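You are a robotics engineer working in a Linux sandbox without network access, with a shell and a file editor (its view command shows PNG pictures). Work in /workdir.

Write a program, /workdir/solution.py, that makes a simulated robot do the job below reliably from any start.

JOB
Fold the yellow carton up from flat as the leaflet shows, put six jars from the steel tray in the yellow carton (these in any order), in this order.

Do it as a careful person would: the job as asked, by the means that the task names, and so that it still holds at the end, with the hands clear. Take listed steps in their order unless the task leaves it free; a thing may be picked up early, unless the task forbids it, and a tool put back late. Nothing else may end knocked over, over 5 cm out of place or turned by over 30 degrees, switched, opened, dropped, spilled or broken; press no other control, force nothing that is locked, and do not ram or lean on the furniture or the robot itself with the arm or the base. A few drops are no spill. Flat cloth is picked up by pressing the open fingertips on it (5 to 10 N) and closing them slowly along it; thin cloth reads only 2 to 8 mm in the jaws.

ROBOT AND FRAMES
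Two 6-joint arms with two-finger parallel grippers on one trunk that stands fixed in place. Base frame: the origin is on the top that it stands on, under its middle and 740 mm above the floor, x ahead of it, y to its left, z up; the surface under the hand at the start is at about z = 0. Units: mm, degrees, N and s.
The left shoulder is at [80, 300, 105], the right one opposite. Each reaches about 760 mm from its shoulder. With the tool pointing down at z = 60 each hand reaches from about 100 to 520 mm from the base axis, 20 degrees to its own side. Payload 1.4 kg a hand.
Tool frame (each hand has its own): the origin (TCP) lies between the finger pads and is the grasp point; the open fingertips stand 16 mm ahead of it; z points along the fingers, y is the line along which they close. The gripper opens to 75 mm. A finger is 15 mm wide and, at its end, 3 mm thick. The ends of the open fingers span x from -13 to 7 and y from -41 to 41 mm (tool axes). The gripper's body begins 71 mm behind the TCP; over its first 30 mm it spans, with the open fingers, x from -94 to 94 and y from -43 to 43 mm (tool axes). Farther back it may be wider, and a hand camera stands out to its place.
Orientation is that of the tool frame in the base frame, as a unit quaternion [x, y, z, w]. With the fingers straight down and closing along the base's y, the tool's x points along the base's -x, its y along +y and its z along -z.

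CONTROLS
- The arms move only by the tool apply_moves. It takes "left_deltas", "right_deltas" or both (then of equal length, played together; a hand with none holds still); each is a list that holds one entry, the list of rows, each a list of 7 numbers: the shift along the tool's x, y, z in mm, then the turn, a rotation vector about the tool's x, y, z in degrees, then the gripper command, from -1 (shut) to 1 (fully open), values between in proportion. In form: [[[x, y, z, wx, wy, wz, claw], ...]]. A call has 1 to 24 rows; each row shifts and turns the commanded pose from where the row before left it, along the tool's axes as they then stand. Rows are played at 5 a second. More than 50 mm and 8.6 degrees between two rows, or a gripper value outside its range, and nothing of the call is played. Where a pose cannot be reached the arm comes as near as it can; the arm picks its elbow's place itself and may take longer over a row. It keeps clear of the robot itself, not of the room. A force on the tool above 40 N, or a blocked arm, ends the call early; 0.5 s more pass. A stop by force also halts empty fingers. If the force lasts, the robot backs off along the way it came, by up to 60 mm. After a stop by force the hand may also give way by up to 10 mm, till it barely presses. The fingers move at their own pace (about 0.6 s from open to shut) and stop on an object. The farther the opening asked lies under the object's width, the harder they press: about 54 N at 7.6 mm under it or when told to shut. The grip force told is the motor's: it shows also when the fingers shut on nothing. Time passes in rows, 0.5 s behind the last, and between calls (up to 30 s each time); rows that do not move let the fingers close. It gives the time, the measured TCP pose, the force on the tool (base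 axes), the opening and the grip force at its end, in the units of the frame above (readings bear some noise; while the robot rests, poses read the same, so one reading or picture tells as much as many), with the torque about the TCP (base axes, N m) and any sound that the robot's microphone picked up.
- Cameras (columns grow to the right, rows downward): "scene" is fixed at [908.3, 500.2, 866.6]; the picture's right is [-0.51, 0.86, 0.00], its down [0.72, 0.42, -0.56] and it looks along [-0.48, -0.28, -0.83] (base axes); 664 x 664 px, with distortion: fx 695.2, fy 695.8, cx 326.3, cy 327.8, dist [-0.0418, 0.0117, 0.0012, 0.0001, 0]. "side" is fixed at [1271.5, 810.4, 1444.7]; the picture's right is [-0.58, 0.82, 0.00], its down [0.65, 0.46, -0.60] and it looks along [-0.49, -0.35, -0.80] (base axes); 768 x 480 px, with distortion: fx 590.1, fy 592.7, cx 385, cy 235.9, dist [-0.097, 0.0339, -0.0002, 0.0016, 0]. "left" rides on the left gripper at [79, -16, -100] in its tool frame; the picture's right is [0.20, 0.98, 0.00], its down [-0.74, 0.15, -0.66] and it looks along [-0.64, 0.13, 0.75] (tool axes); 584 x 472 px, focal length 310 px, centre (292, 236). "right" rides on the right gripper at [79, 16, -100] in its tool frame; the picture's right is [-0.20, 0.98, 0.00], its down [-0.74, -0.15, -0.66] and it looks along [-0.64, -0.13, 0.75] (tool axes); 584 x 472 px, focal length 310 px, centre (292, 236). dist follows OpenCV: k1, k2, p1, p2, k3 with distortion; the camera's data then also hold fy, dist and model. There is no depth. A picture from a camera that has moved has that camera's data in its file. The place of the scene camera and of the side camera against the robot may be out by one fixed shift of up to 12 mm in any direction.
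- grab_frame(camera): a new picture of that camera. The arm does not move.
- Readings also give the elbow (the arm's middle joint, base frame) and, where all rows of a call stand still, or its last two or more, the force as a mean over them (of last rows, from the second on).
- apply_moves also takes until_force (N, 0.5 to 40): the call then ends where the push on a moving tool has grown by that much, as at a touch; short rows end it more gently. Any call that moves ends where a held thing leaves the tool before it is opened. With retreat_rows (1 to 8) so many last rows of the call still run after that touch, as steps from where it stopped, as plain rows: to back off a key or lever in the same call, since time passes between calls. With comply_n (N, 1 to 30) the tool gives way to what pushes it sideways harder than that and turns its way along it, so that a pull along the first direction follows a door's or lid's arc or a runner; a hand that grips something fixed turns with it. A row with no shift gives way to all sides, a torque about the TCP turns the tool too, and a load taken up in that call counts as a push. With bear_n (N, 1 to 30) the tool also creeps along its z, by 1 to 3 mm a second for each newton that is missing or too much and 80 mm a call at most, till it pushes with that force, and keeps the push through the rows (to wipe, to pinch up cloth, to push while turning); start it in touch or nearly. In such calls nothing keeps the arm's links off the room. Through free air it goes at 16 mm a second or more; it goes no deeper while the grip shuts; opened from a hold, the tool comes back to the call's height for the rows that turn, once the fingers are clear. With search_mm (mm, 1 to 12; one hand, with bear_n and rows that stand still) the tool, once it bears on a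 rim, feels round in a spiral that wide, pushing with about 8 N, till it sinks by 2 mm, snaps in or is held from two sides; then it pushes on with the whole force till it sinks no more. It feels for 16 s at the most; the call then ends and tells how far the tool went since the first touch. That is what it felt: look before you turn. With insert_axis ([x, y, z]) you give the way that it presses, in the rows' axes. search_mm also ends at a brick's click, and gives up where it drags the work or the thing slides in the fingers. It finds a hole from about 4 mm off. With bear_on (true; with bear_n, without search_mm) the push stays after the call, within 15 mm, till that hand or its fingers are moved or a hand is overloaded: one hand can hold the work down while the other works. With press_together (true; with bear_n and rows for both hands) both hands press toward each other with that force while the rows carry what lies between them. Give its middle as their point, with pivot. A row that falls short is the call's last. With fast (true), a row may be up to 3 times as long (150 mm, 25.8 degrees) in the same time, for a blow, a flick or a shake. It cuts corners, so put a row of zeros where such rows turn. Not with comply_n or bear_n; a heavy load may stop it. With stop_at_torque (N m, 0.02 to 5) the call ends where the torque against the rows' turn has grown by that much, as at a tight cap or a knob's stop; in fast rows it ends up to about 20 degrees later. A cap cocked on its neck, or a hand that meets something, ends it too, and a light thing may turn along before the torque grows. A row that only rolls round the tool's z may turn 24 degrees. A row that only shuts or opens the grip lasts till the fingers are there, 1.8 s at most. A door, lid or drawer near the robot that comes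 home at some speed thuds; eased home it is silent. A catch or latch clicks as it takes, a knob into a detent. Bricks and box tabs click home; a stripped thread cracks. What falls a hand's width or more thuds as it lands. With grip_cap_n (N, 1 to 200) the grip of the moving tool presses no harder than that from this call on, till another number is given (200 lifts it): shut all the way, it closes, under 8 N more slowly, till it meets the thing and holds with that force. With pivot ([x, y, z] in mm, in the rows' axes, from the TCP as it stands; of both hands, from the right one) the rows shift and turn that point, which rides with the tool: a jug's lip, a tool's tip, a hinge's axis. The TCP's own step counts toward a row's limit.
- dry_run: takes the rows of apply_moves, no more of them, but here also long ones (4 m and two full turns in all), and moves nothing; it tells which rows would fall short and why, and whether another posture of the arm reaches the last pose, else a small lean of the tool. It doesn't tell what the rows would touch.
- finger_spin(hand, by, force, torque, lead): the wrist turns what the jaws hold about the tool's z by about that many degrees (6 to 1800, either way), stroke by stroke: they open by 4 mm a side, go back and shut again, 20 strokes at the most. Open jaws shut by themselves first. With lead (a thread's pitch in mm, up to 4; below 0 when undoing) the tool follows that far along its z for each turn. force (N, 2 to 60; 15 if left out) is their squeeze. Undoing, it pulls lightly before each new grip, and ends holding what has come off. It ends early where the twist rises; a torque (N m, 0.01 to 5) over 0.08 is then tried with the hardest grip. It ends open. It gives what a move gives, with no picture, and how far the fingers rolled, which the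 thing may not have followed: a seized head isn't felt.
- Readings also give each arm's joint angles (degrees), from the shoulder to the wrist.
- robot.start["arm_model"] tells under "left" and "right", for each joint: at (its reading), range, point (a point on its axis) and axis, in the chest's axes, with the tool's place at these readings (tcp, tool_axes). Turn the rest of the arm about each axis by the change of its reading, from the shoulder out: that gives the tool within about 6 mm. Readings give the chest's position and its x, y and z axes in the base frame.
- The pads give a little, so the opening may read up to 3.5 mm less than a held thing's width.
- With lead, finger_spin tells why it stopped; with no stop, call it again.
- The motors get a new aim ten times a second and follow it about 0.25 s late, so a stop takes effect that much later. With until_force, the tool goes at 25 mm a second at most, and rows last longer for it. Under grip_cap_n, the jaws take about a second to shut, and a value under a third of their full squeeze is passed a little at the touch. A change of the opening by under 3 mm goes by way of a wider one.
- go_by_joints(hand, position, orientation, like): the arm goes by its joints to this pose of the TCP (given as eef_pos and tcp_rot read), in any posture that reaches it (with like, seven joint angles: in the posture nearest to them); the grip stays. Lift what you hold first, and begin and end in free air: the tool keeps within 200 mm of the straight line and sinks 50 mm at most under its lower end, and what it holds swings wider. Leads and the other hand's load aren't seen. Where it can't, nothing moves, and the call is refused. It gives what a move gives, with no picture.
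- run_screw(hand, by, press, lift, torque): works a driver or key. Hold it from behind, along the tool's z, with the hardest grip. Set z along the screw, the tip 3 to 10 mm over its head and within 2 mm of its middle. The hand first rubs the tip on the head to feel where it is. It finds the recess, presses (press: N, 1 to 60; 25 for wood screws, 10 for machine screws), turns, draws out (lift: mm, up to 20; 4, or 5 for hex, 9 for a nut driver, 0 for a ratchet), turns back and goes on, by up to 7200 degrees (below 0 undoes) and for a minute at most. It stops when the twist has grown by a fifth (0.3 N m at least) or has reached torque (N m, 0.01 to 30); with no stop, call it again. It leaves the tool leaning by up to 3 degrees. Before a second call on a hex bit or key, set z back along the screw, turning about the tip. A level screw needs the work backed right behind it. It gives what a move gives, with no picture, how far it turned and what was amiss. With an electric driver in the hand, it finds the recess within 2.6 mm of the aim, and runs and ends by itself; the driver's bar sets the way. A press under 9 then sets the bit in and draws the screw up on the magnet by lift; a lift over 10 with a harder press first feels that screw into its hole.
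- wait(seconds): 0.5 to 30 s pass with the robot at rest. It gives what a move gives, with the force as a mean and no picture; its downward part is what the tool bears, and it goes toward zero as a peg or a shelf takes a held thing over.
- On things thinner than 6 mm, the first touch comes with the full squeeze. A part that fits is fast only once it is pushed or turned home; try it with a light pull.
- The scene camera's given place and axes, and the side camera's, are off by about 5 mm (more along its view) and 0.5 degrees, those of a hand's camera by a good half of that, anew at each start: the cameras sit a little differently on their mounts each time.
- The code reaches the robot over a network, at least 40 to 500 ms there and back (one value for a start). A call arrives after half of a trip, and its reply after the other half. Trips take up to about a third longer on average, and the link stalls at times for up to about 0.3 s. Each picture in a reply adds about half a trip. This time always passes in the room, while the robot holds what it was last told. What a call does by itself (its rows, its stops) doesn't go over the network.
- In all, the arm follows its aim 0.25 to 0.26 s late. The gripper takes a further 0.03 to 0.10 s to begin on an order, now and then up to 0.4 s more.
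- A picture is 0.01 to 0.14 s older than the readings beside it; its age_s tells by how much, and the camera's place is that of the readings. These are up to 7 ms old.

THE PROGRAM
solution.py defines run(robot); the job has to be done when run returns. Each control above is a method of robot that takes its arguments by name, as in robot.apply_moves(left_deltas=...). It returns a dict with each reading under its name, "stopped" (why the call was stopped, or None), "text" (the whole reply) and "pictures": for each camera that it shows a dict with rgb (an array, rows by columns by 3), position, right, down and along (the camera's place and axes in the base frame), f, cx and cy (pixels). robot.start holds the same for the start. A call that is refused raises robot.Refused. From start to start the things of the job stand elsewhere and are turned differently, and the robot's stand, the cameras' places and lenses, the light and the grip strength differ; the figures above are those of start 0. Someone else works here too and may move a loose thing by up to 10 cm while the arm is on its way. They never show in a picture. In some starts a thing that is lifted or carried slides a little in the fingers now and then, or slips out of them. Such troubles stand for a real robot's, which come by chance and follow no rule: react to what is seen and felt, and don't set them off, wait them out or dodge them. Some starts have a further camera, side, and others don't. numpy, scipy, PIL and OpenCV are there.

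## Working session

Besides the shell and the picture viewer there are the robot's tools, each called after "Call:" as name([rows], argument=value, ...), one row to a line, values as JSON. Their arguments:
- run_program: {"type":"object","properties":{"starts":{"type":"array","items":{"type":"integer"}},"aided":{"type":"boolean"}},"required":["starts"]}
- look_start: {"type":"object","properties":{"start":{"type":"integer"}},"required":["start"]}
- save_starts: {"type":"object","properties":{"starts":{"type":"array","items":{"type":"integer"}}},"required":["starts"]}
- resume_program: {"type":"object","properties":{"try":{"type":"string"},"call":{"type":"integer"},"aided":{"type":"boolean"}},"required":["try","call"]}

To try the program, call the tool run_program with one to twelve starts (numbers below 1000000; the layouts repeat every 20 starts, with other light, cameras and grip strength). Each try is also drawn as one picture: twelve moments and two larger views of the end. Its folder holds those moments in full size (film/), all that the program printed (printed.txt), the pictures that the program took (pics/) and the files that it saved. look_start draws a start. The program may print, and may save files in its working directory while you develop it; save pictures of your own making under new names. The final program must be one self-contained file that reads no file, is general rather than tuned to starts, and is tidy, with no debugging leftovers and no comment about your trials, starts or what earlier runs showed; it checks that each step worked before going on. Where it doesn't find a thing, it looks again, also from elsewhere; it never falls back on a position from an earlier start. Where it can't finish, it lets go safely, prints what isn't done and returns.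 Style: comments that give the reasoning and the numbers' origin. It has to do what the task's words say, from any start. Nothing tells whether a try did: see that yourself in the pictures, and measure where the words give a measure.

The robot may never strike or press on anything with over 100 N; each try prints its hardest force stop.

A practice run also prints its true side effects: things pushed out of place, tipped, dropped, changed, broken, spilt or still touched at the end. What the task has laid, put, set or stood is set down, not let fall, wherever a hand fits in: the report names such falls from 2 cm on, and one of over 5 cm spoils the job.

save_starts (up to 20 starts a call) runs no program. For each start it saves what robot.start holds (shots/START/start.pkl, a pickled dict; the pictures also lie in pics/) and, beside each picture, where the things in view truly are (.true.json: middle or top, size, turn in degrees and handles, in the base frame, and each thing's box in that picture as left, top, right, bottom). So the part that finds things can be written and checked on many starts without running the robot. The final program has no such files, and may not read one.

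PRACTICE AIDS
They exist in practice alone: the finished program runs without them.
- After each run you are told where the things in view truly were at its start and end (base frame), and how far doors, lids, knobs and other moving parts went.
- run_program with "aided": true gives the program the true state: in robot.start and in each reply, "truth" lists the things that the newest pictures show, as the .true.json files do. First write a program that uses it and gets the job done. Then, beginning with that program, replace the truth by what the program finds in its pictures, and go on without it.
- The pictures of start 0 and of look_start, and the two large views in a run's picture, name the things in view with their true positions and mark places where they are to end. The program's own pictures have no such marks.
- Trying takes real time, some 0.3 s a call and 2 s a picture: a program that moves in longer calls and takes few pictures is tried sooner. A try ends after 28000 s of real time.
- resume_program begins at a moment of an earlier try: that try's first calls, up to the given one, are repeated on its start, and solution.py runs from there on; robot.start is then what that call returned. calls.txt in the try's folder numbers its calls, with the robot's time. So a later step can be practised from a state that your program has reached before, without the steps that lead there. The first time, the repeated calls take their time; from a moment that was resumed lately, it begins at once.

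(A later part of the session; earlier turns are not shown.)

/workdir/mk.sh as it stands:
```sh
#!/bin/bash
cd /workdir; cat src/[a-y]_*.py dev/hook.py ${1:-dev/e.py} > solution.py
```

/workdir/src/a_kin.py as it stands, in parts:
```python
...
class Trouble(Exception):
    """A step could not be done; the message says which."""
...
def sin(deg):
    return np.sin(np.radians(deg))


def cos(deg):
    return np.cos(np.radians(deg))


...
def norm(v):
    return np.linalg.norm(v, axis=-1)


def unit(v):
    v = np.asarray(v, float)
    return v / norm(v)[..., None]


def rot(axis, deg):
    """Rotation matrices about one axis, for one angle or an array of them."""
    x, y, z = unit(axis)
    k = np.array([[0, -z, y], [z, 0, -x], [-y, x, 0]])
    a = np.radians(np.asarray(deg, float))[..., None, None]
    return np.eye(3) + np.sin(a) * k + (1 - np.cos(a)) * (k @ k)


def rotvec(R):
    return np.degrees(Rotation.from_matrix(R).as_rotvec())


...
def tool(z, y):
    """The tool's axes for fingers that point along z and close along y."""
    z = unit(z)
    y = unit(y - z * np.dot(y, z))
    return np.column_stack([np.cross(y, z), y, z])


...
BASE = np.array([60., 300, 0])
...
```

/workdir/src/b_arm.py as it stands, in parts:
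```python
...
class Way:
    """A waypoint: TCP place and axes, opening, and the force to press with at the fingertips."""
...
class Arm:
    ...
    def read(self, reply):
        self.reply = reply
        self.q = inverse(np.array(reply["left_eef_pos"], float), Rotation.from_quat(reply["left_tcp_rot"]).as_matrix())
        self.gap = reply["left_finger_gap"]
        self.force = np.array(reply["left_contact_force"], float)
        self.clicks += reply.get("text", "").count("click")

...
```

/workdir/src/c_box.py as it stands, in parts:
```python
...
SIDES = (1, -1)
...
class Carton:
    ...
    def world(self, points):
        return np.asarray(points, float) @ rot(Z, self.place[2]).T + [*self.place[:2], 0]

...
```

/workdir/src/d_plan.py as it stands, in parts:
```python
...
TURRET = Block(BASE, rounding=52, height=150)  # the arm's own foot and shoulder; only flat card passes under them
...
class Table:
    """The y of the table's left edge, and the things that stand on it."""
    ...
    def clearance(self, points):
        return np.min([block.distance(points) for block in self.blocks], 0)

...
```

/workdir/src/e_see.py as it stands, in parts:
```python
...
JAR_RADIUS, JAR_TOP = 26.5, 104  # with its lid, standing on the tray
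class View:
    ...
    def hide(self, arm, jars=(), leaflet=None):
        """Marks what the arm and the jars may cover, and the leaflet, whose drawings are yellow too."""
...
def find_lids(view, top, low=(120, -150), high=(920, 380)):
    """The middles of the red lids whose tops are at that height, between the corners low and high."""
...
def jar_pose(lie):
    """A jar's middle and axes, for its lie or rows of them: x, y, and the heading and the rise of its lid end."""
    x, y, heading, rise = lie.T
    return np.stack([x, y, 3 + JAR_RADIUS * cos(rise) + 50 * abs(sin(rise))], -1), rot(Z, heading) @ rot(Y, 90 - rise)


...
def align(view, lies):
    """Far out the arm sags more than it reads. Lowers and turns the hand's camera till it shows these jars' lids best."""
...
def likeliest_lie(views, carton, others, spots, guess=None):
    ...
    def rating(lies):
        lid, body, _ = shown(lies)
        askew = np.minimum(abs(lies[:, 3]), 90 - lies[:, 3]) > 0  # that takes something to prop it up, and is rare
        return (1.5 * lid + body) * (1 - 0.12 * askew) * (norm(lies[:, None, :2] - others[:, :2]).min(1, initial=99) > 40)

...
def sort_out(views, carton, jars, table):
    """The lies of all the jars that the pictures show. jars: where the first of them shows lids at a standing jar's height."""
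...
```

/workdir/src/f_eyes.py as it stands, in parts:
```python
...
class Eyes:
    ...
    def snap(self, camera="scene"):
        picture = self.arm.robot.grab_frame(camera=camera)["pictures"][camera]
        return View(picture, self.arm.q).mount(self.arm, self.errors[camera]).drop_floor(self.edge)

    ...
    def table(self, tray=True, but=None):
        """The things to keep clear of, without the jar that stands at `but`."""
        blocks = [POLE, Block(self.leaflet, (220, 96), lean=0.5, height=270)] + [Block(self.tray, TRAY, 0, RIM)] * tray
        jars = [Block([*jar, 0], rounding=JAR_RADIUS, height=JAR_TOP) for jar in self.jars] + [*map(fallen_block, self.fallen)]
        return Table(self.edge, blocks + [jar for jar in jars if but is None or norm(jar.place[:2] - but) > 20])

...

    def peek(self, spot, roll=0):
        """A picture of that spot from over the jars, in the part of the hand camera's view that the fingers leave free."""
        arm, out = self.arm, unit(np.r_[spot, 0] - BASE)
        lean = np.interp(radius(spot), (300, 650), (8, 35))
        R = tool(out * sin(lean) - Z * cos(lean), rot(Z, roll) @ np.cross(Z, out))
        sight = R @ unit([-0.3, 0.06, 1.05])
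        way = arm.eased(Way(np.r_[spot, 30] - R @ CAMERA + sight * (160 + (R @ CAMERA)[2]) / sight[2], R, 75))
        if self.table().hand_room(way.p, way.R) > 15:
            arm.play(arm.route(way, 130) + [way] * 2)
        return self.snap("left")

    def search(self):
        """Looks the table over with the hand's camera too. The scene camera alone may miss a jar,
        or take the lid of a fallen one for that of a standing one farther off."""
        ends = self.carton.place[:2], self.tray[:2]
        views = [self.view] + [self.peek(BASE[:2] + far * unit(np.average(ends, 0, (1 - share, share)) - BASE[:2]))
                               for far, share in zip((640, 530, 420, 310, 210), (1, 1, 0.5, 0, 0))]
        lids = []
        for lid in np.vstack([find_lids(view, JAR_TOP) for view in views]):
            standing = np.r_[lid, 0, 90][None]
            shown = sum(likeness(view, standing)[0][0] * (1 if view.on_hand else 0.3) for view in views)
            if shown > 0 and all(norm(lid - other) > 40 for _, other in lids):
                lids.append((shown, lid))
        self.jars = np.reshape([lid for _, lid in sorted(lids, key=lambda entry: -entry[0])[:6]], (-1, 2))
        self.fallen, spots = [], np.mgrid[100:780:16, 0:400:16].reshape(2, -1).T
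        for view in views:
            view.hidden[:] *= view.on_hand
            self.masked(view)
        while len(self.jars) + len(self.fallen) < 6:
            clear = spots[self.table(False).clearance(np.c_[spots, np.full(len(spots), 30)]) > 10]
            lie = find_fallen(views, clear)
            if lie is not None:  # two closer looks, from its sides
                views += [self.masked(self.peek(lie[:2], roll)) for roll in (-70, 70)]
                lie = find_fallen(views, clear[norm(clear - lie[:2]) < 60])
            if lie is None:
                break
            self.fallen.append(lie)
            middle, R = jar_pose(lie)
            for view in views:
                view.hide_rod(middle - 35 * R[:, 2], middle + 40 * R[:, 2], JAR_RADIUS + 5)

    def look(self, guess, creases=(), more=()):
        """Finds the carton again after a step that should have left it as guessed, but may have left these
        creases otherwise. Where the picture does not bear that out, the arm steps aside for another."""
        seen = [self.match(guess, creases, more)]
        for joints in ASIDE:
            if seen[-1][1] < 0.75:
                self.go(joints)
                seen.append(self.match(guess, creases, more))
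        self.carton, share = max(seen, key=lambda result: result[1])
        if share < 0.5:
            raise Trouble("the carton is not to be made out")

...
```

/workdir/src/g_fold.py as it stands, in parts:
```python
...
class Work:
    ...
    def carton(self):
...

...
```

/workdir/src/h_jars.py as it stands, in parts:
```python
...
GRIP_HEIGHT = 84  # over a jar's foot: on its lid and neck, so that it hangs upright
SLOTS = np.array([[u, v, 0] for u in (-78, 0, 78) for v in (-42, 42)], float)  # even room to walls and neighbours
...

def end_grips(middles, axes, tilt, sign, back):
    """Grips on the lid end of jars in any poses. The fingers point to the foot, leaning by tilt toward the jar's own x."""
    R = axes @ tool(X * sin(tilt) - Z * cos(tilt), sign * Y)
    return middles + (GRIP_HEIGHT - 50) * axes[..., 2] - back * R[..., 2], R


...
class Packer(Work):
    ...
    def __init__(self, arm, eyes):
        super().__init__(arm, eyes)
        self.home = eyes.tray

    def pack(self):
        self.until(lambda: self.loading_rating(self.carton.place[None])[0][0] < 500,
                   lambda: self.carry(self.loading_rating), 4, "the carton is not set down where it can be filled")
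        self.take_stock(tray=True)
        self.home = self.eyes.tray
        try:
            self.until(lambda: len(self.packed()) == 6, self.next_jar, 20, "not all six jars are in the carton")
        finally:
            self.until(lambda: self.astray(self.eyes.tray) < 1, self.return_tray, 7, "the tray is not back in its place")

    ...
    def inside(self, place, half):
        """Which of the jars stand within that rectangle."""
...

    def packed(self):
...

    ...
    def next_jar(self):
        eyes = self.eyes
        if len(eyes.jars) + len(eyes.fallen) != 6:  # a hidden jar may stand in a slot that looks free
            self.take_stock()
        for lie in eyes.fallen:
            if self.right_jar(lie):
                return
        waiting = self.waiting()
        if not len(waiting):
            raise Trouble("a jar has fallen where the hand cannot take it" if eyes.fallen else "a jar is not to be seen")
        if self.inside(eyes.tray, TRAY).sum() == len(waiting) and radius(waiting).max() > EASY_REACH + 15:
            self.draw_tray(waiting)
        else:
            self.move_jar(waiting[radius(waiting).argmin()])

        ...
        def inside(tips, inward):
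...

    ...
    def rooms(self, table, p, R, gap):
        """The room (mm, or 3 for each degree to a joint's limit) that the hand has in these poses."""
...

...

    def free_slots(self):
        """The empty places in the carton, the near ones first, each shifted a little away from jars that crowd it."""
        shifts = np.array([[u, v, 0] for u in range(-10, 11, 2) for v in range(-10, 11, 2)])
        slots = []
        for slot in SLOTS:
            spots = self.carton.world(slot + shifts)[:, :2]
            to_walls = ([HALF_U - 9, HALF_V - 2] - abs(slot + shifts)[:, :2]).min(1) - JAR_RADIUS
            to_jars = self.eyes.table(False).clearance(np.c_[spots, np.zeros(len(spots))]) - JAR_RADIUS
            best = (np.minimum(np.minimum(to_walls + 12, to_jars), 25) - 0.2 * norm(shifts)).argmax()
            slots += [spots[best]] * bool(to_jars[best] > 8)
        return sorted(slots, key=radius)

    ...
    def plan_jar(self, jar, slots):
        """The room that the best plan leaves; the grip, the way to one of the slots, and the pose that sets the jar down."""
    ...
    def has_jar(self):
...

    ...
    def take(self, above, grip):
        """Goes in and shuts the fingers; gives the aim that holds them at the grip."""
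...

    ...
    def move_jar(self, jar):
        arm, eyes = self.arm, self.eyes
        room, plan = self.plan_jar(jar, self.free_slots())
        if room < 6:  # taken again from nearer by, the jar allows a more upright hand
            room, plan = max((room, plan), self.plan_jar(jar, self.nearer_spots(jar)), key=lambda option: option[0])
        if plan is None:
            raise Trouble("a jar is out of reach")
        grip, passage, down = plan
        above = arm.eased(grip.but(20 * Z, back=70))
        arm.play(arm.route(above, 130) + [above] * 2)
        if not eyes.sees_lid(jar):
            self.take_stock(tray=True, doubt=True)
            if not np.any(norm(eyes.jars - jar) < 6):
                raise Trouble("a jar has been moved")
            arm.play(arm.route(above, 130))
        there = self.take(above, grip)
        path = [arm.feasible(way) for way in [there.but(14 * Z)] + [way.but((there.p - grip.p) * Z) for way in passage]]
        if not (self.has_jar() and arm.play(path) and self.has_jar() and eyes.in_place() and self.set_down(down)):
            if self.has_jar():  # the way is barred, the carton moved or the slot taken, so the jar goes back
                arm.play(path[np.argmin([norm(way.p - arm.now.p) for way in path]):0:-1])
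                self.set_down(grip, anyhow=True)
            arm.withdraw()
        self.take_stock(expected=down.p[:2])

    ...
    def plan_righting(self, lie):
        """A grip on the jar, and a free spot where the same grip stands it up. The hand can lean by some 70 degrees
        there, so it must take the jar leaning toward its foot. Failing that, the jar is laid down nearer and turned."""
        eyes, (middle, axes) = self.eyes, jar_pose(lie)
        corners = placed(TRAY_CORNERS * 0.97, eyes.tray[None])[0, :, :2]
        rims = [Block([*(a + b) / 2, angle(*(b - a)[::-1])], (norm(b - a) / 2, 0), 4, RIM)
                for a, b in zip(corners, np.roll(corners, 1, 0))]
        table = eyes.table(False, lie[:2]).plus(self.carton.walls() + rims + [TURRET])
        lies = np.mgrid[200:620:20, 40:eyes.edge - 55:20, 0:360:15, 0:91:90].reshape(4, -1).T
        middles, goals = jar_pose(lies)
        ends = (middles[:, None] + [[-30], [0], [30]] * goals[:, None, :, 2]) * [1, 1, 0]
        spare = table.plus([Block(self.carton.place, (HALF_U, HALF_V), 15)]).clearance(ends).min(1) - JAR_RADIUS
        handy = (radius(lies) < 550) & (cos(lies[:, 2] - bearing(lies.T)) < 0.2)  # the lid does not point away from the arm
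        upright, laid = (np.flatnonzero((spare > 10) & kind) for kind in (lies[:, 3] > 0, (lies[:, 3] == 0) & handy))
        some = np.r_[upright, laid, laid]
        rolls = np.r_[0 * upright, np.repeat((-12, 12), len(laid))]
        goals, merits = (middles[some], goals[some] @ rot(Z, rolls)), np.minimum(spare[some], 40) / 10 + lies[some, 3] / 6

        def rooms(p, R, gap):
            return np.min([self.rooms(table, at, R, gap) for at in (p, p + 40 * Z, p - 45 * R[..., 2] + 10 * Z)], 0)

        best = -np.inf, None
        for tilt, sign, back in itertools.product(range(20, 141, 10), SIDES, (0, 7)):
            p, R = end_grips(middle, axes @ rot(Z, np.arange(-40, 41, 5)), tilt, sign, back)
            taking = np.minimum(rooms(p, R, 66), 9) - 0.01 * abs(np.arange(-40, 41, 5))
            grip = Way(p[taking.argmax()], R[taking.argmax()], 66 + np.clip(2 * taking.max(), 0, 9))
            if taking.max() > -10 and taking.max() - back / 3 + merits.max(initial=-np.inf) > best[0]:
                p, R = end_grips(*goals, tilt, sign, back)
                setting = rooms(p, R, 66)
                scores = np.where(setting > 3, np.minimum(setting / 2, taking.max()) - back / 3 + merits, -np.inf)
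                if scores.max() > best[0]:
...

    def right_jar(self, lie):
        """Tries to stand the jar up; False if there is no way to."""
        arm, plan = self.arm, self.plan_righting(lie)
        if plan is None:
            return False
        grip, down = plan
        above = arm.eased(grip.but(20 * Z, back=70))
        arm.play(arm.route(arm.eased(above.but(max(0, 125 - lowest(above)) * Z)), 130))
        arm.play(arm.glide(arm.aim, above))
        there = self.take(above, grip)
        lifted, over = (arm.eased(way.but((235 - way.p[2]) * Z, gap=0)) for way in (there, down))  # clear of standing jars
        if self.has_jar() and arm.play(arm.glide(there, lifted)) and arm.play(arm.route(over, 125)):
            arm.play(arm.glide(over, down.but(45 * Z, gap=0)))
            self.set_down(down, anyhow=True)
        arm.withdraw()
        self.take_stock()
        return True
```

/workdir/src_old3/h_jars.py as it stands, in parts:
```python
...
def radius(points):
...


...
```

```bash
cd /workdir && python3 - <<'P'
import re
s=open('src/f_eyes.py').read()
a=s.index('    def search(self):'); b=s.index('    def look(self, guess')
s=s[:a]+'''    def search(self):
        """Looks the table over with the hand's camera too. The scene camera alone may miss a jar,
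        or take the lid of a fallen one for that of a standing one farther off."""
        ends = self.carton.place[:2], self.tray[:2]
        views = [self.snap()] + [self.peek(BASE[:2] + far * unit(np.average(ends, 0, (1 - share, share)) - BASE[:2]))
                                 for far, share in zip((640, 530, 420, 310, 210), (1, 1, 0.5, 0, 0))]
        lids = find_lids(views[0], JAR_TOP)
        lies = sort_out([view.hide(self.arm, (), self.leaflet) for view in views], self.carton, lids,
                        Table(self.edge, self.table().blocks[:2] + [TURRET]))
        self.jars, self.fallen = lies[lies[:, 3] == 90, :2], lies[lies[:, 3] != 90]

'''+s[b:]
s=s.replace('def peek(self, spot, roll=0):','def peek(self, spot):').replace('rot(Z, roll) @ np.cross(Z, out))\n        sight','np.cross(Z, out))\n        sight')
open('src/f_eyes.py','w').write(s)
P
grep -n "DBG" src/*.py; python3 dev/t26.py 107 104/350 2>&1 | tail -20
```

```text
src/e_see.py:445:        DBG.append((guess[:2], round((lid + body) / area, 2)))
src/e_see.py:457:    DBG.append((best[0], np.array([lid, body, area]), *([] if guess is None else [rating(np.array([best[0], guess]))])))
src/e_see.py:477:DBG = []
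104/350 MISS[334,228,29,90,-137] EXTRA[388,257,0,90] [329,212,167,-0][66,6324,7169] 2s
107/178 [596,234]t90:e[-4,1]h-5r0 2s
107/209 [552,241]t90:e[-3,1]h-3r0 2s
107/257 [552,241]t90:e[-3,0]h-3r0 2s
107/284 MISS[265,300,53,0,36] [575,199]t90:e[-19,0]h-27r0 [556,199,51,0][2711,14391,19546] [517,129,315,0][-234,11134,14728] 4s
107/312 1s | 107/345 MISS[265,300,53,0,36] [324,225]t90:e[6,2]h5r0 [331,226,192,0][910,11243,13918] [528,135,274,0][-69,11685,16380] 5s
107/396 MISS[265,300,53,0,36] [325,219]t90:e[2,4]h7r0 [328,222,194,-0][1099,11395,13891] [527,136,268,0][-29,11464,16118] 5s
107/458 [313,230]t90:e[3,-4]h-3r0 3s
107/482 [313,231]t90:e[4,3]h5r0 6s
107/511 1s | 107/535 1s | 
```

```bash
cd /workdir && cat dev/t24.py dev/t25.py dev/t23.py | head -90
```

```text
# dataset of searches: scene view + hand peeks + truth
exec(open('/workdir/dev/t19.py').read().split('if __name__')[0])
def truth_jars(shots):
    J=[]
    for s in shots:
        for t in s['truth']:
            if t['name']=='jar':
                c=np.array(t['centre'])+s['eyes']['off']
                if c[2]>0 and all(norm(c-o[:3])>25 for o in J): J.append(np.r_[c,t['tilt'],t['yaw']])
    return np.array(J)
def build(run):
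    out=[]
    for d in sorted(glob.glob(f'/workdir/runs/{run}_*')):
        S=[s for s in load_all(d+'/shots.pkl') if s['home'] is not None]; last=None
        for i,s in enumerate(S[:-6]):
            if s['cam']=='scene' and all(x['cam']=='left' for x in S[i+1:i+6]):
                n=8 if all(x['cam']=='left' for x in S[i+6:i+9]) or (all(x['cam']=='left' for x in S[i+6:i+8]) and S[i+7]['n']-S[i+6]['n']<=3) else 6
                g=S[i:i+n]; J=truth_jars(g)
                if last is None or len(J)!=len(last) or max(norm(last[:,:3]-j[:3]).min() for j in J)>12: out.append((d.split('start')[1],s['n'],g,J))
                last=J
    return out
if __name__=='__main__':
    D=build(sys.argv[1]); pickle.dump(D,open(f'/workdir/v/search{sys.argv[1]}.pkl','wb')); print(len(D),[(d[0],d[1],len(d[2]),int((d[3][:,3]>5).sum())) for d in D])
exec(open('/workdir/dev/t24.py').read().split("if __name__=='__main__':\n    D")[0])
D=pickle.load(open('/workdir/v/search035.pkl','rb'))
st,n,g,J=[d for d in D if d[0]==sys.argv[1] and d[1]>=int(sys.argv[2])][0]; ims=[]; print(n,J)
for s in g[:6]:
    arm,v=view_of(s); im=v.rgb.clip(0,255).astype('u1').copy()
    for j in J:
        if j[3]<5:
            for p in v.pixels(np.r_[j[:2],j[2]+50]+JAR_RADIUS*(rot(Z,np.arange(0,360,15))@X)): cv2.circle(im,tuple(np.round(np.clip(p,-999,999)).astype(int).tolist()),1,(0,255,0),-1)
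        else: cv2.circle(im,tuple(np.round(np.clip(v.pixels(j[:3]),-999,999)).astype(int).tolist()),4,(0,0,255),-1)
    if not v.on_hand:
        c=v.pixels(np.array([480,200,30.])).astype(int); im=im[max(0,c[1]-160):,max(0,c[0]-200):]
    else: im=cv2.resize(im[:400],(467,320),interpolation=cv2.INTER_AREA)
    o=np.zeros((320,467,3),'u1'); im=im[:320,:467]; o[:im.shape[0],:im.shape[1]]=im; ims.append(o)
cv2.imwrite('/workdir/v/a.png',np.vstack([np.hstack(ims[:3]),np.hstack(ims[3:])])[:,:,::-1])
# righting planner coverage on a saved scene
exec(open('/workdir/dev/t19.py').read().split('if __name__')[0])
import time
def scene(run,n):
    h=[h for h in load_all(f'/workdir/runs/{run}/state.pkl') if h['n']==n][0]
    arm=Arm(R()); arm.zero,arm.shift=h['zero'],h['shift']; e=Eyes(arm); vars(e).update(h['eyes']); e.carton=Carton(*e.carton[0],e.carton[1]); return Packer(arm,e)
if __name__=='__main__':
  P=scene(sys.argv[1],int(sys.argv[2])); e=P.eyes; print(e.jars,e.tray,e.carton.place)
  rng=np.random.default_rng(1); n=0
  while n<int(sys.argv[3]):
    lie=np.array([rng.uniform(220,640),rng.uniform(80,340),rng.uniform(-180,180),0]); m,A=jar_pose(lie)
    if e.table(False).plus(e.carton.walls()).clearance(m*[1,1,0]+np.linspace(-30,30,5)[:,None]*A[:,2]).min()<27: continue
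    n+=1; t=time.time(); r=P.plan_righting(lie); inside=Block(e.carton.place,(HALF_U,HALF_V)).distance(m)<0
    print(lie,'r',round(radius(lie)),'rel',round(wrap(lie[2]-bearing(lie))),'IN' if inside else '', *([ 'gap',round(r[0].gap),P.arm.joints(r[0].p,r[0].R),r[1].p,P.arm.joints(r[1].p,r[1].R)] if r else ['NONE']),round(time.time()-t,1))
```

```bash
cd /workdir && python3 dev/t25.py 107 284 && sed -i 's/        return (1.5 \* lid + body) \* (1 - 0.12 \* askew) \*/        return (1.5 * lid + body) * (1 - 0.12 * askew) * np.interp(lid, (0, 400), (0.3, 1)) */' src/e_see.py && python3 dev/t26.py 107 104/350 2>&1 | tail -20
```

```text
284 [[265. 300.  53.   0.  36.]
 [575. 199.  30.  90. -12.]
 [621. 147.  54.   0.  -2.]
 [649. 231.  54.   0.   7.]
 [528.  66.  54.   0.   6.]
 [614.  59.  54.   0. -10.]]
104/350 [334,228]t90:e[2,-6]h21r-17 4s
107/178 [596,234]t90:e[-4,1]h-3r0 3s
107/209 [552,241]t90:e[-3,1]h-4r0 3s
107/257 [552,241]t90:e[-3,1]h-3r0 4s
107/284 [575,199]t90:e[-20,1]h-28r0 5s
107/312 1s | 107/345 [324,225]t90:e[7,2]h6r0 7s
107/396 [325,219]t90:e[3,3]h6r0 5s
107/458 [313,230]t90:e[3,3]h4r0 3s
107/482 [313,231]t90:e[4,3]h5r0 6s
107/511 1s | 107/535 1s | 
```

View /workdir/v/a.png

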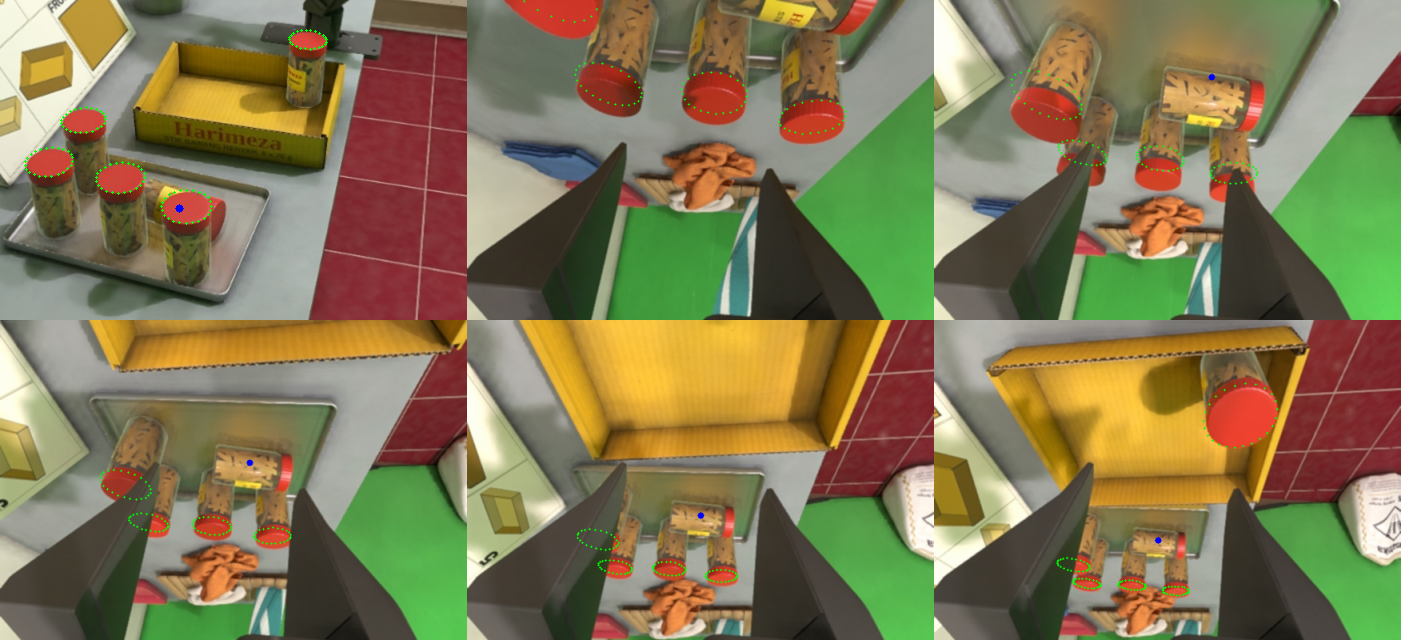

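```bash
cd /workdir && python3 dev/t26.py 2>&1 | cut -c1-200 | tail -70
```

```text
100/197 1s | 100/225 1s | 100/253 [609,261]t90:e[0,1]h-2r0 4s
100/281 2s | 101/185 [412,197]t28:e[-17,5]h18r28 4s
101/206 [239,225]t54:e[7,1]h-1r-6 4s
101/238 [239,225]t54:e[8,1]h0r-7 [533,243]t90:e[-3,0]h3r0 7s
101/272 [533,243]t90:e[-3,-2]h4r0 4s
101/304 [559,167]t90:e[-1,0]h1r0 [311,299]t90:e[2,-3]h-5r0 8s
101/331 [613,162]t90:e[-2,1]h-12r0 [311,299]t90:e[3,-3]h-5r0 8s
101/392 [440,60]t90:e[2,1]h-1r0 [311,299]t90:e[2,-3]h-5r0 7s
101/424 [311,299]t90:e[3,-3]h-5r0 5s
101/446 [320,289]t90:e[-0,-2]h-12r0 4s
102/188 2s | 102/216 [301,316]t44:e[4,-0]h-74r-9 4s
102/237 [317,136]t90:e[-6,-4]h-1r0 4s
102/265 1s | 102/284 4s | 102/318 4s | 102/352 4s | 102/384 [474,92]t101:e[-3,-3]h-59r11 7s
102/428 [269,140]t90:e[-4,-3]h0r0 7s
102/472 4s | 102/506 5s | 102/540 4s | 103/186 1s | 103/214 [559,123]t90:e[-1,-2]h0r0 4s
103/241 [560,206]t90:e[-1,1]h2r0 5s
103/268 1s | 103/296 1s | 104/192 1s | 104/234 [598,169]t90:e[0,2]h-1r0 4s
104/261 [588,238]t90:e[0,4]h-1r0 4s
104/305 2s | 104/350 [334,228]t90:e[2,-6]h21r-17 4s
104/384 [334,228]t90:e[-2,-7]h16r-15 4s
104/462 [334,228]t90:e[-1,-8]h15r-19 4s
105/191 [604,205]t90:e[-2,-0]h-1r0 4s
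105/222 [620,200]t90:e[2,-2]h3r0 5s
105/252 [591,241]t90:e[-1,0]h4r0 6s
105/281 1s | 105/333 [517,286]t90:e[0,1]h3r0 4s
105/362 2s | 105/399 [683,307]t90:e[5,2]h4r0 5s
105/427 1s | 106/189 [307,302]t43:e[1,1]h40r-2 5s
106/210 [341,273]t90:e[4,5]h2r0 5s
106/237 2s | 106/257 2s | 106/285 [419,274]t90:e[5,-0]h-1r0 4s
106/313 2s | 106/351 [513,232]t21:e[-22,1]h-85r21 2s
107/178 [596,234]t90:e[-4,1]h-3r0 4s
107/209 [552,241]t90:e[-3,1]h-4r0 5s
107/257 [552,241]t90:e[-3,1]h-3r0 5s
107/284 [575,199]t90:e[-20,1]h-28r0 10s
107/312 2s | 107/345 [324,225]t90:e[7,2]h6r0 8s
107/396 [325,219]t90:e[3,3]h6r0 8s
107/458 [313,230]t90:e[3,3]h4r0 5s
107/482 [313,231]t90:e[4,3]h5r0 8s
107/511 1s | 107/535 1s | 108/186 [596,200]t90:e[-2,-0]h0r0 5s
108/213 [191,311]t90:e[7,-0]h1r0 4s
108/244 [191,311]t90:e[7,-0]h2r0 5s
108/278 [191,311]t90:e[2,0]h-2r0 5s
108/310 [191,311]t90:e[3,-0]h-2r0 [566,189]t90:e[-4,-0]h-1r0 9s
108/354 [148,300]t90:e[15,5]h-3r0 MISS[204,322,26,90,5] EXTRA[163,305,98,-0] [163,305,98,-0][964,6388,8221] [469,155,252,-28][-486,8450,13499] 8s
108/388 [148,300]t90:e[15,5]h-1r0 MISS[204,322,26,90,5] EXTRA[163,305,100,0] [163,305,100,0][975,6273,8221] [452,140,264,0][-401,6109,9220] 9s
108/420 [148,300]t90:e[23,4]h14r0 MISS[204,322,26,90,5] EXTRA[172,303,115,0] [172,303,115,0][806,6446,8509] [436,138,250,-0][-13,5496,10108] 9s
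108/454 [148,300]t90:e[12,3]h5r0 [204,322]t90:e[-2,2]h4r0 8s
109/191 [354,282]t90:e[2,2]h1r0 5s
109/214 [339,283]t90:e[5,6]h5r0 5s
109/627 [339,283]t90:e[3,0]h0r0 5s
109/661 [339,283]t90:e[4,4]h5r0 5s
```

```bash
cd /workdir && python3 - <<'P'
import re
s=open('src/e_see.py').read()
s=''.join(l for l in s.splitlines(True) if 'DBG' not in l)
s=s.replace('''        return (1.5 * lid + body) * (1 - 0.12 * askew) * np.interp(lid, (0, 400), (0.3, 1)) * (norm(lies[:, None, :2] - others[:, :2]).min(1, initial=99) > 40)
''','''        alone = norm(lies[:, None, :2] - others[:, :2]).min(1, initial=99) > 40
        return (1.5 * lid + body) * (1 - 0.12 * askew) * np.interp(lid, (0, 400), (0.3, 1)) * alone
''')
open('src/e_see.py','w').write(s)
s=open('src/h_jars.py').read()
def rep(a,b):
    global s
    assert s.count(a)==1,a
    s=s.replace(a,b)
rep('def end_grips(middles, axes, tilt, sign, back):','def end_grips(middles, axes, tilt, sign):')
rep('''    R = axes @ tool(X * sin(tilt) - Z * cos(tilt), sign * Y)
    return middles + (GRIP_HEIGHT - 50) * axes[..., 2] - back * R[..., 2], R
''','''    R = axes @ tool(X * sin(tilt) - Z * cos(tilt), sign * Y)
    return middles + (GRIP_HEIGHT - 50) * axes[..., 2], R
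''')
rep('''        self.home = eyes.tray

    def pack''','''        self.home, self.missed = eyes.tray, []

    def pack''')
rep('self.next_jar, 20,','self.next_jar, 24,')
rep('''        for lie in eyes.fallen:
            if self.right_jar(lie):
                return
        waiting = self.waiting()
        if not len(waiting):
            raise Trouble("a jar has fallen where the hand cannot take it" if eyes.fallen else "a jar is not to be seen")
        if self.inside(''','''        packed, waiting = self.packed(), self.waiting()
        # A fallen jar comes first, as it may lie in the others' way; but they may as well be in its way.
        if (len(self.missed) < 4 or not len(waiting)) and any(map(self.right_jar, eyes.fallen)):
            return
        if not len(waiting):
            raise Trouble("a jar has fallen where the hand cannot take it" if len(eyes.fallen) else "a jar is not to be seen")
        off_slot = norm(packed[:, None] - self.carton.world(SLOTS)[:, :2]).min(1)
        if off_slot.max(initial=0) > 20 and len(self.free_slots()) < len(waiting):  # it takes up two places
            self.move_jar(packed[off_slot.argmax()])
        elif self.inside(''')
rep('''    def free_slots(self):''','''    def free_slots(self, but=None):''')
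rep('''self.eyes.table(False).clearance(np.c_[spots, np.zeros(len(spots))]) - JAR_RADIUS''','''self.eyes.table(False, but).clearance(np.c_[spots, np.zeros(len(spots))]) - JAR_RADIUS''')
rep('self.plan_jar(jar, self.free_slots())','self.plan_jar(jar, self.free_slots(jar))')
rep('''        middles, goals = jar_pose(lies)
''','''        lies = lies[radius(lies) > 330]  # nearer by, the carton and the arm's foot hem a jar in
        middles, goals = jar_pose(lies)
''')
rep('lies[some, 3] / 6','lies[some, 3] / 12')
a=s.index('        best = -np.inf, None\n        for tilt, sign, back'); b=s.index('    def right_jar')
s=s[:a]+'''        best, turns = (-np.inf, None), np.arange(-40, 41, 5)
        for tilt, sign in itertools.product(range(20, 141, 10), SIDES):
            p, R = end_grips(middle, axes @ rot(Z, turns), tilt, sign)
            taking = np.minimum(rooms(p, R, 66), 9) - 0.12 * abs(turns)  # on a slant, the lower finger rolls the jar away
            grip = Way(p[taking.argmax()], R[taking.argmax()], 66 + np.clip(2 * taking.max(), 0, 9))
            tried = sum(norm(rotvec(grip.R.T @ other.R)) < 15 for other in self.missed)
            if taking.max() > -12 and taking.max() + merits.max(initial=-np.inf) - 5 * tried > best[0]:
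                p, R = end_grips(*goals, tilt, sign)
                setting = rooms(p, R, 66)
                scores = np.where(setting > 3, np.minimum(setting / 2, taking.max()) + merits - 5 * tried, -np.inf)
                if scores.max() > best[0]:
                    best = scores.max(), (grip, Way(p[scores.argmax()], R[scores.argmax()], 66))
        return best[1]

'''+s[b:]
rep('''        there = self.take(above, grip)
        lifted, over =''','''        there = self.take(above, grip)
        self.missed = [] if self.has_jar() else self.missed + [grip]
        lifted, over =''')
open('src/h_jars.py','w').write(s)
P
sed -n '/def sort_out/,/^TRAY_CORNERS/p' src/e_see.py; ./mk.sh; ls runs | tail -3; python3 dev/t23.py $(ls runs | grep 035 | head -1) 200 25
```

```text
def sort_out(views, carton, jars, table):
    """The lies of all the jars that the pictures show. jars: where the first of them shows lids at a standing jar's height."""
    lies, spots = standing(jars), np.mgrid[100:820:16, -60:400:16, 0:1].reshape(3, -1).T
    spots = spots[table.clearance(spots) > 10, :2]
    for view in views[1:]:
        align(view, lies)
    for _ in jars:
        lie = likeliest_lie(views, carton, lies[1:], spots[norm(spots - lies[0, :2]) < 120], lies[0])
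        lies = lies[1:] if lie is None else np.vstack([lies[1:], lie])
    while len(lies) < 6 and (lie := likeliest_lie(views, carton, lies, spots)) is not None:
        lies = np.vstack([lies, lie])
    return lies


TRAY, RIM = np.array([140., 95]), 14  # half its length and width; its rim's height
TRAY_CORNERS = np.array([[1, 1, 0], [-1, 1, 0], [-1, -1, 0], [1, -1, 0]]) * np.r_[TRAY, 0]
035_start107
035_start108
035_start109
[[564. 178.]
 [649. 178.]
 [650. 266.]
 [650.  91.]
 [564.  91.]
 [339. 301.]] [607. 179.  89.] [329. 221. 262.]
[338. 206. 173.   0.] r 293 rel -168 IN gap 75 [ 23. -15. 142.  25.  97.  14.] [560. 260.  87.] [-15.  52.  66.  62.  29.  91.] 0.7
[469. 148. 122.   0.] r 436 rel 143  gap 66 [ 10.  41.  73.  67.  61. -43.] [560. 260.  87.] [-16.  55.  68.  59.  19.  89.] 0.6
[522. 297. -79.   0.] r 462 rel -78  gap 75 [ -1.  41.  72.  63.  90. 101.] [469. 113.  30.] [ 31.  34.  84.  51.  93. -74.] 0.8
[567. 310.  58.   0.] r 507 rel 57  gap 75 [ -2.  43.  71.  42. 108.  55.] [469. 113.  30.] [ 31.  37.  79.  63. 121. 109.] 0.7
[289. 178. -66.   0.] r 260 rel -38 IN gap 75 [ 24.  -3. 131.  32.  66. -36.] [469. 113.  30.] [ 31.  37.  79.  63. 121. 109.] 0.7
[525. 250. -25.   0.] r 467 rel -19  gap 66 [  2.  40.  75.  40.  70. -15.] [469. 113.  30.] [ 31.  37.  79.  63. 121. 109.] 0.5
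[ 364.  221. -109.    0.] r 314 rel -95 IN gap 75 [ 29.  16. 109.  61. 119. 101.] [560. 260.  87.] [-15.  52.  66.  62.  29.  91.] 0.6
[466. 298.  82.   0.] r 406 rel 82  gap 66 [-23.  37.  92.  48.  51.  54.] [460.  60.  87.] [ 41.  14. 116.  -2. 124.  24.] 0.6
[352. 161.  28.   0.] r 323 rel 53 IN gap 69 [14. 36. 82. 73. 86. 43.] [460.  60.  87.] [ 44.  17. 133. -45. 133.  10.] 0.5
[ 510.  210. -152.    0.] r 459 rel -141  gap 75 [ 20.  19. 110.  19. 115.  43.] [560. 260.  87.] [-14.  50.  63.  65.  39.  93.] 0.5
[299. 182. -97.   0.] r 266 rel -70 IN gap 75 [ 48.  24. 105.  66. 104. -46.] [460.  60.  87.] [ 43.  14. 125. -22. 129.  18.] 1.0
[350. 183. 159.   0.] r 313 rel -179 IN gap 75 [ 22. -26. 159.  -3.  90.   1.] [460.  80.  87.] [  46.   30.   92.   47.  128. -107.] 0.8
[ 285.  213. -128.    0.] r 241 rel -107 IN gap 66 [ 48.  -4. 134.  54. 129. 103.] [460.  60.  87.] [  50.   34.   92.   43.  138. -105.] 0.6
[ 575.  324. -172.    0.] r 515 rel -175  gap 75 [-4. 32. 89. 30. 87.  7.] [560. 260.  87.] [-15.  52.  66.  62.  29.  91.] 0.6
[472. 148. -85.   0.] r 439 rel -65  gap 74 [ 33.  50.  59.  70. 103. -50.] [460.  60.  87.] [ 44.  17. 133. -45. 133.  10.] 0.7
[ 493.  238. -168.    0.] r 438 rel -160  gap 75 [ 12.  18. 109.  27. 101.  22.] [560. 260.  87.] [-15.  52.  66.  62.  29.  91.] 0.8
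[311. 188. -13.   0.] r 275 rel 11 IN gap 66 [21. 31. 91. 69. 88.  8.] [460.  60.  87.] [ 44.  17. 133. -45. 133.  10.] 0.8
[ 485.  240. -168.    0.] r 430 rel -160  gap 66 [ 16.  29.  91.  49. 111.  23.] [560. 260.  87.] [-16.  55.  68.  59.  19.  89.] 0.6
[559. 285. 150.   0.] r 499 rel 151  gap 72 [ -4.  46.  63.  60.  70. -31.] [440.  40.  87.] [12. 48. 81. 58. 19. 83.] 0.6
[ 502.  260. -121.    0.] r 443 rel -116  gap 75 [ 14.  24.  99.  38. 115.  72.] [560. 260.  87.] [-15.  52.  66.  62.  29.  91.] 0.7
[491. 326. -54.   0.] r 432 rel -58  gap 75 [ -3.  26.  98.  32.  70. -55.] [469. 113.  30.] [ 31.  37.  79.  63. 121. 109.] 0.7
[336. 223.  21.   0.] r 287 rel 36 IN gap 66 [ 9. 34. 86. 74. 93. 32.] [460.  60.  87.] [ 44.  17. 133. -45. 133.  10.] 0.7
[481. 145. -36.   0.] r 448 rel -16  gap 66 [ 29.  30.  97.  20. 107. -19.] [469. 113.  30.] [ 31.  37.  79.  63. 121. 109.] 0.5
[332. 154. 117.   0.] r 309 rel 145 IN gap 75 [ 15.  -2. 131.  34.  64. -42.] [560. 260.  87.] [-15.  52.  66.  62.  29.  91.] 0.7
[303. 143.  -2.   0.] r 289 rel 31 IN gap 66 [25. 31. 90. 69. 85. 23.] [460.  60.  87.] [ 44.  17. 133. -45. 133.  10.] 0.9
```

```bash
cd /workdir && python3 - <<'P'
s=open('src/e_see.py').read()
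s=s.replace("    for view in views[1:]:\n        align(view, lies)","    for view in views[1:] * bool(len(jars)):\n        align(view, lies)")
open('src/e_see.py','w').write(s)
P
./mk.sh && (time NOISE=4 python3 dev/mock.py 3:4) 2>&1 | tail -8; python3 -m pyflakes src/*.py 2>/dev/null | head -0; cat src/[a-y]_*.py > /tmp/f.py; python3 -m pyflakes /tmp/f.py; awk 'length>130' /tmp/f.py | wc -l
```

```text
3 455s cpu135 wPwCeeCeelClCkCkCCT 10/20 10/25 10/30 9/35 10/40 -2/55 10/45 10/20R ok

real	2m20.712s
user	2m15.793s
sys	0m0.912s
2
python3.13: No module named pyflakes
```

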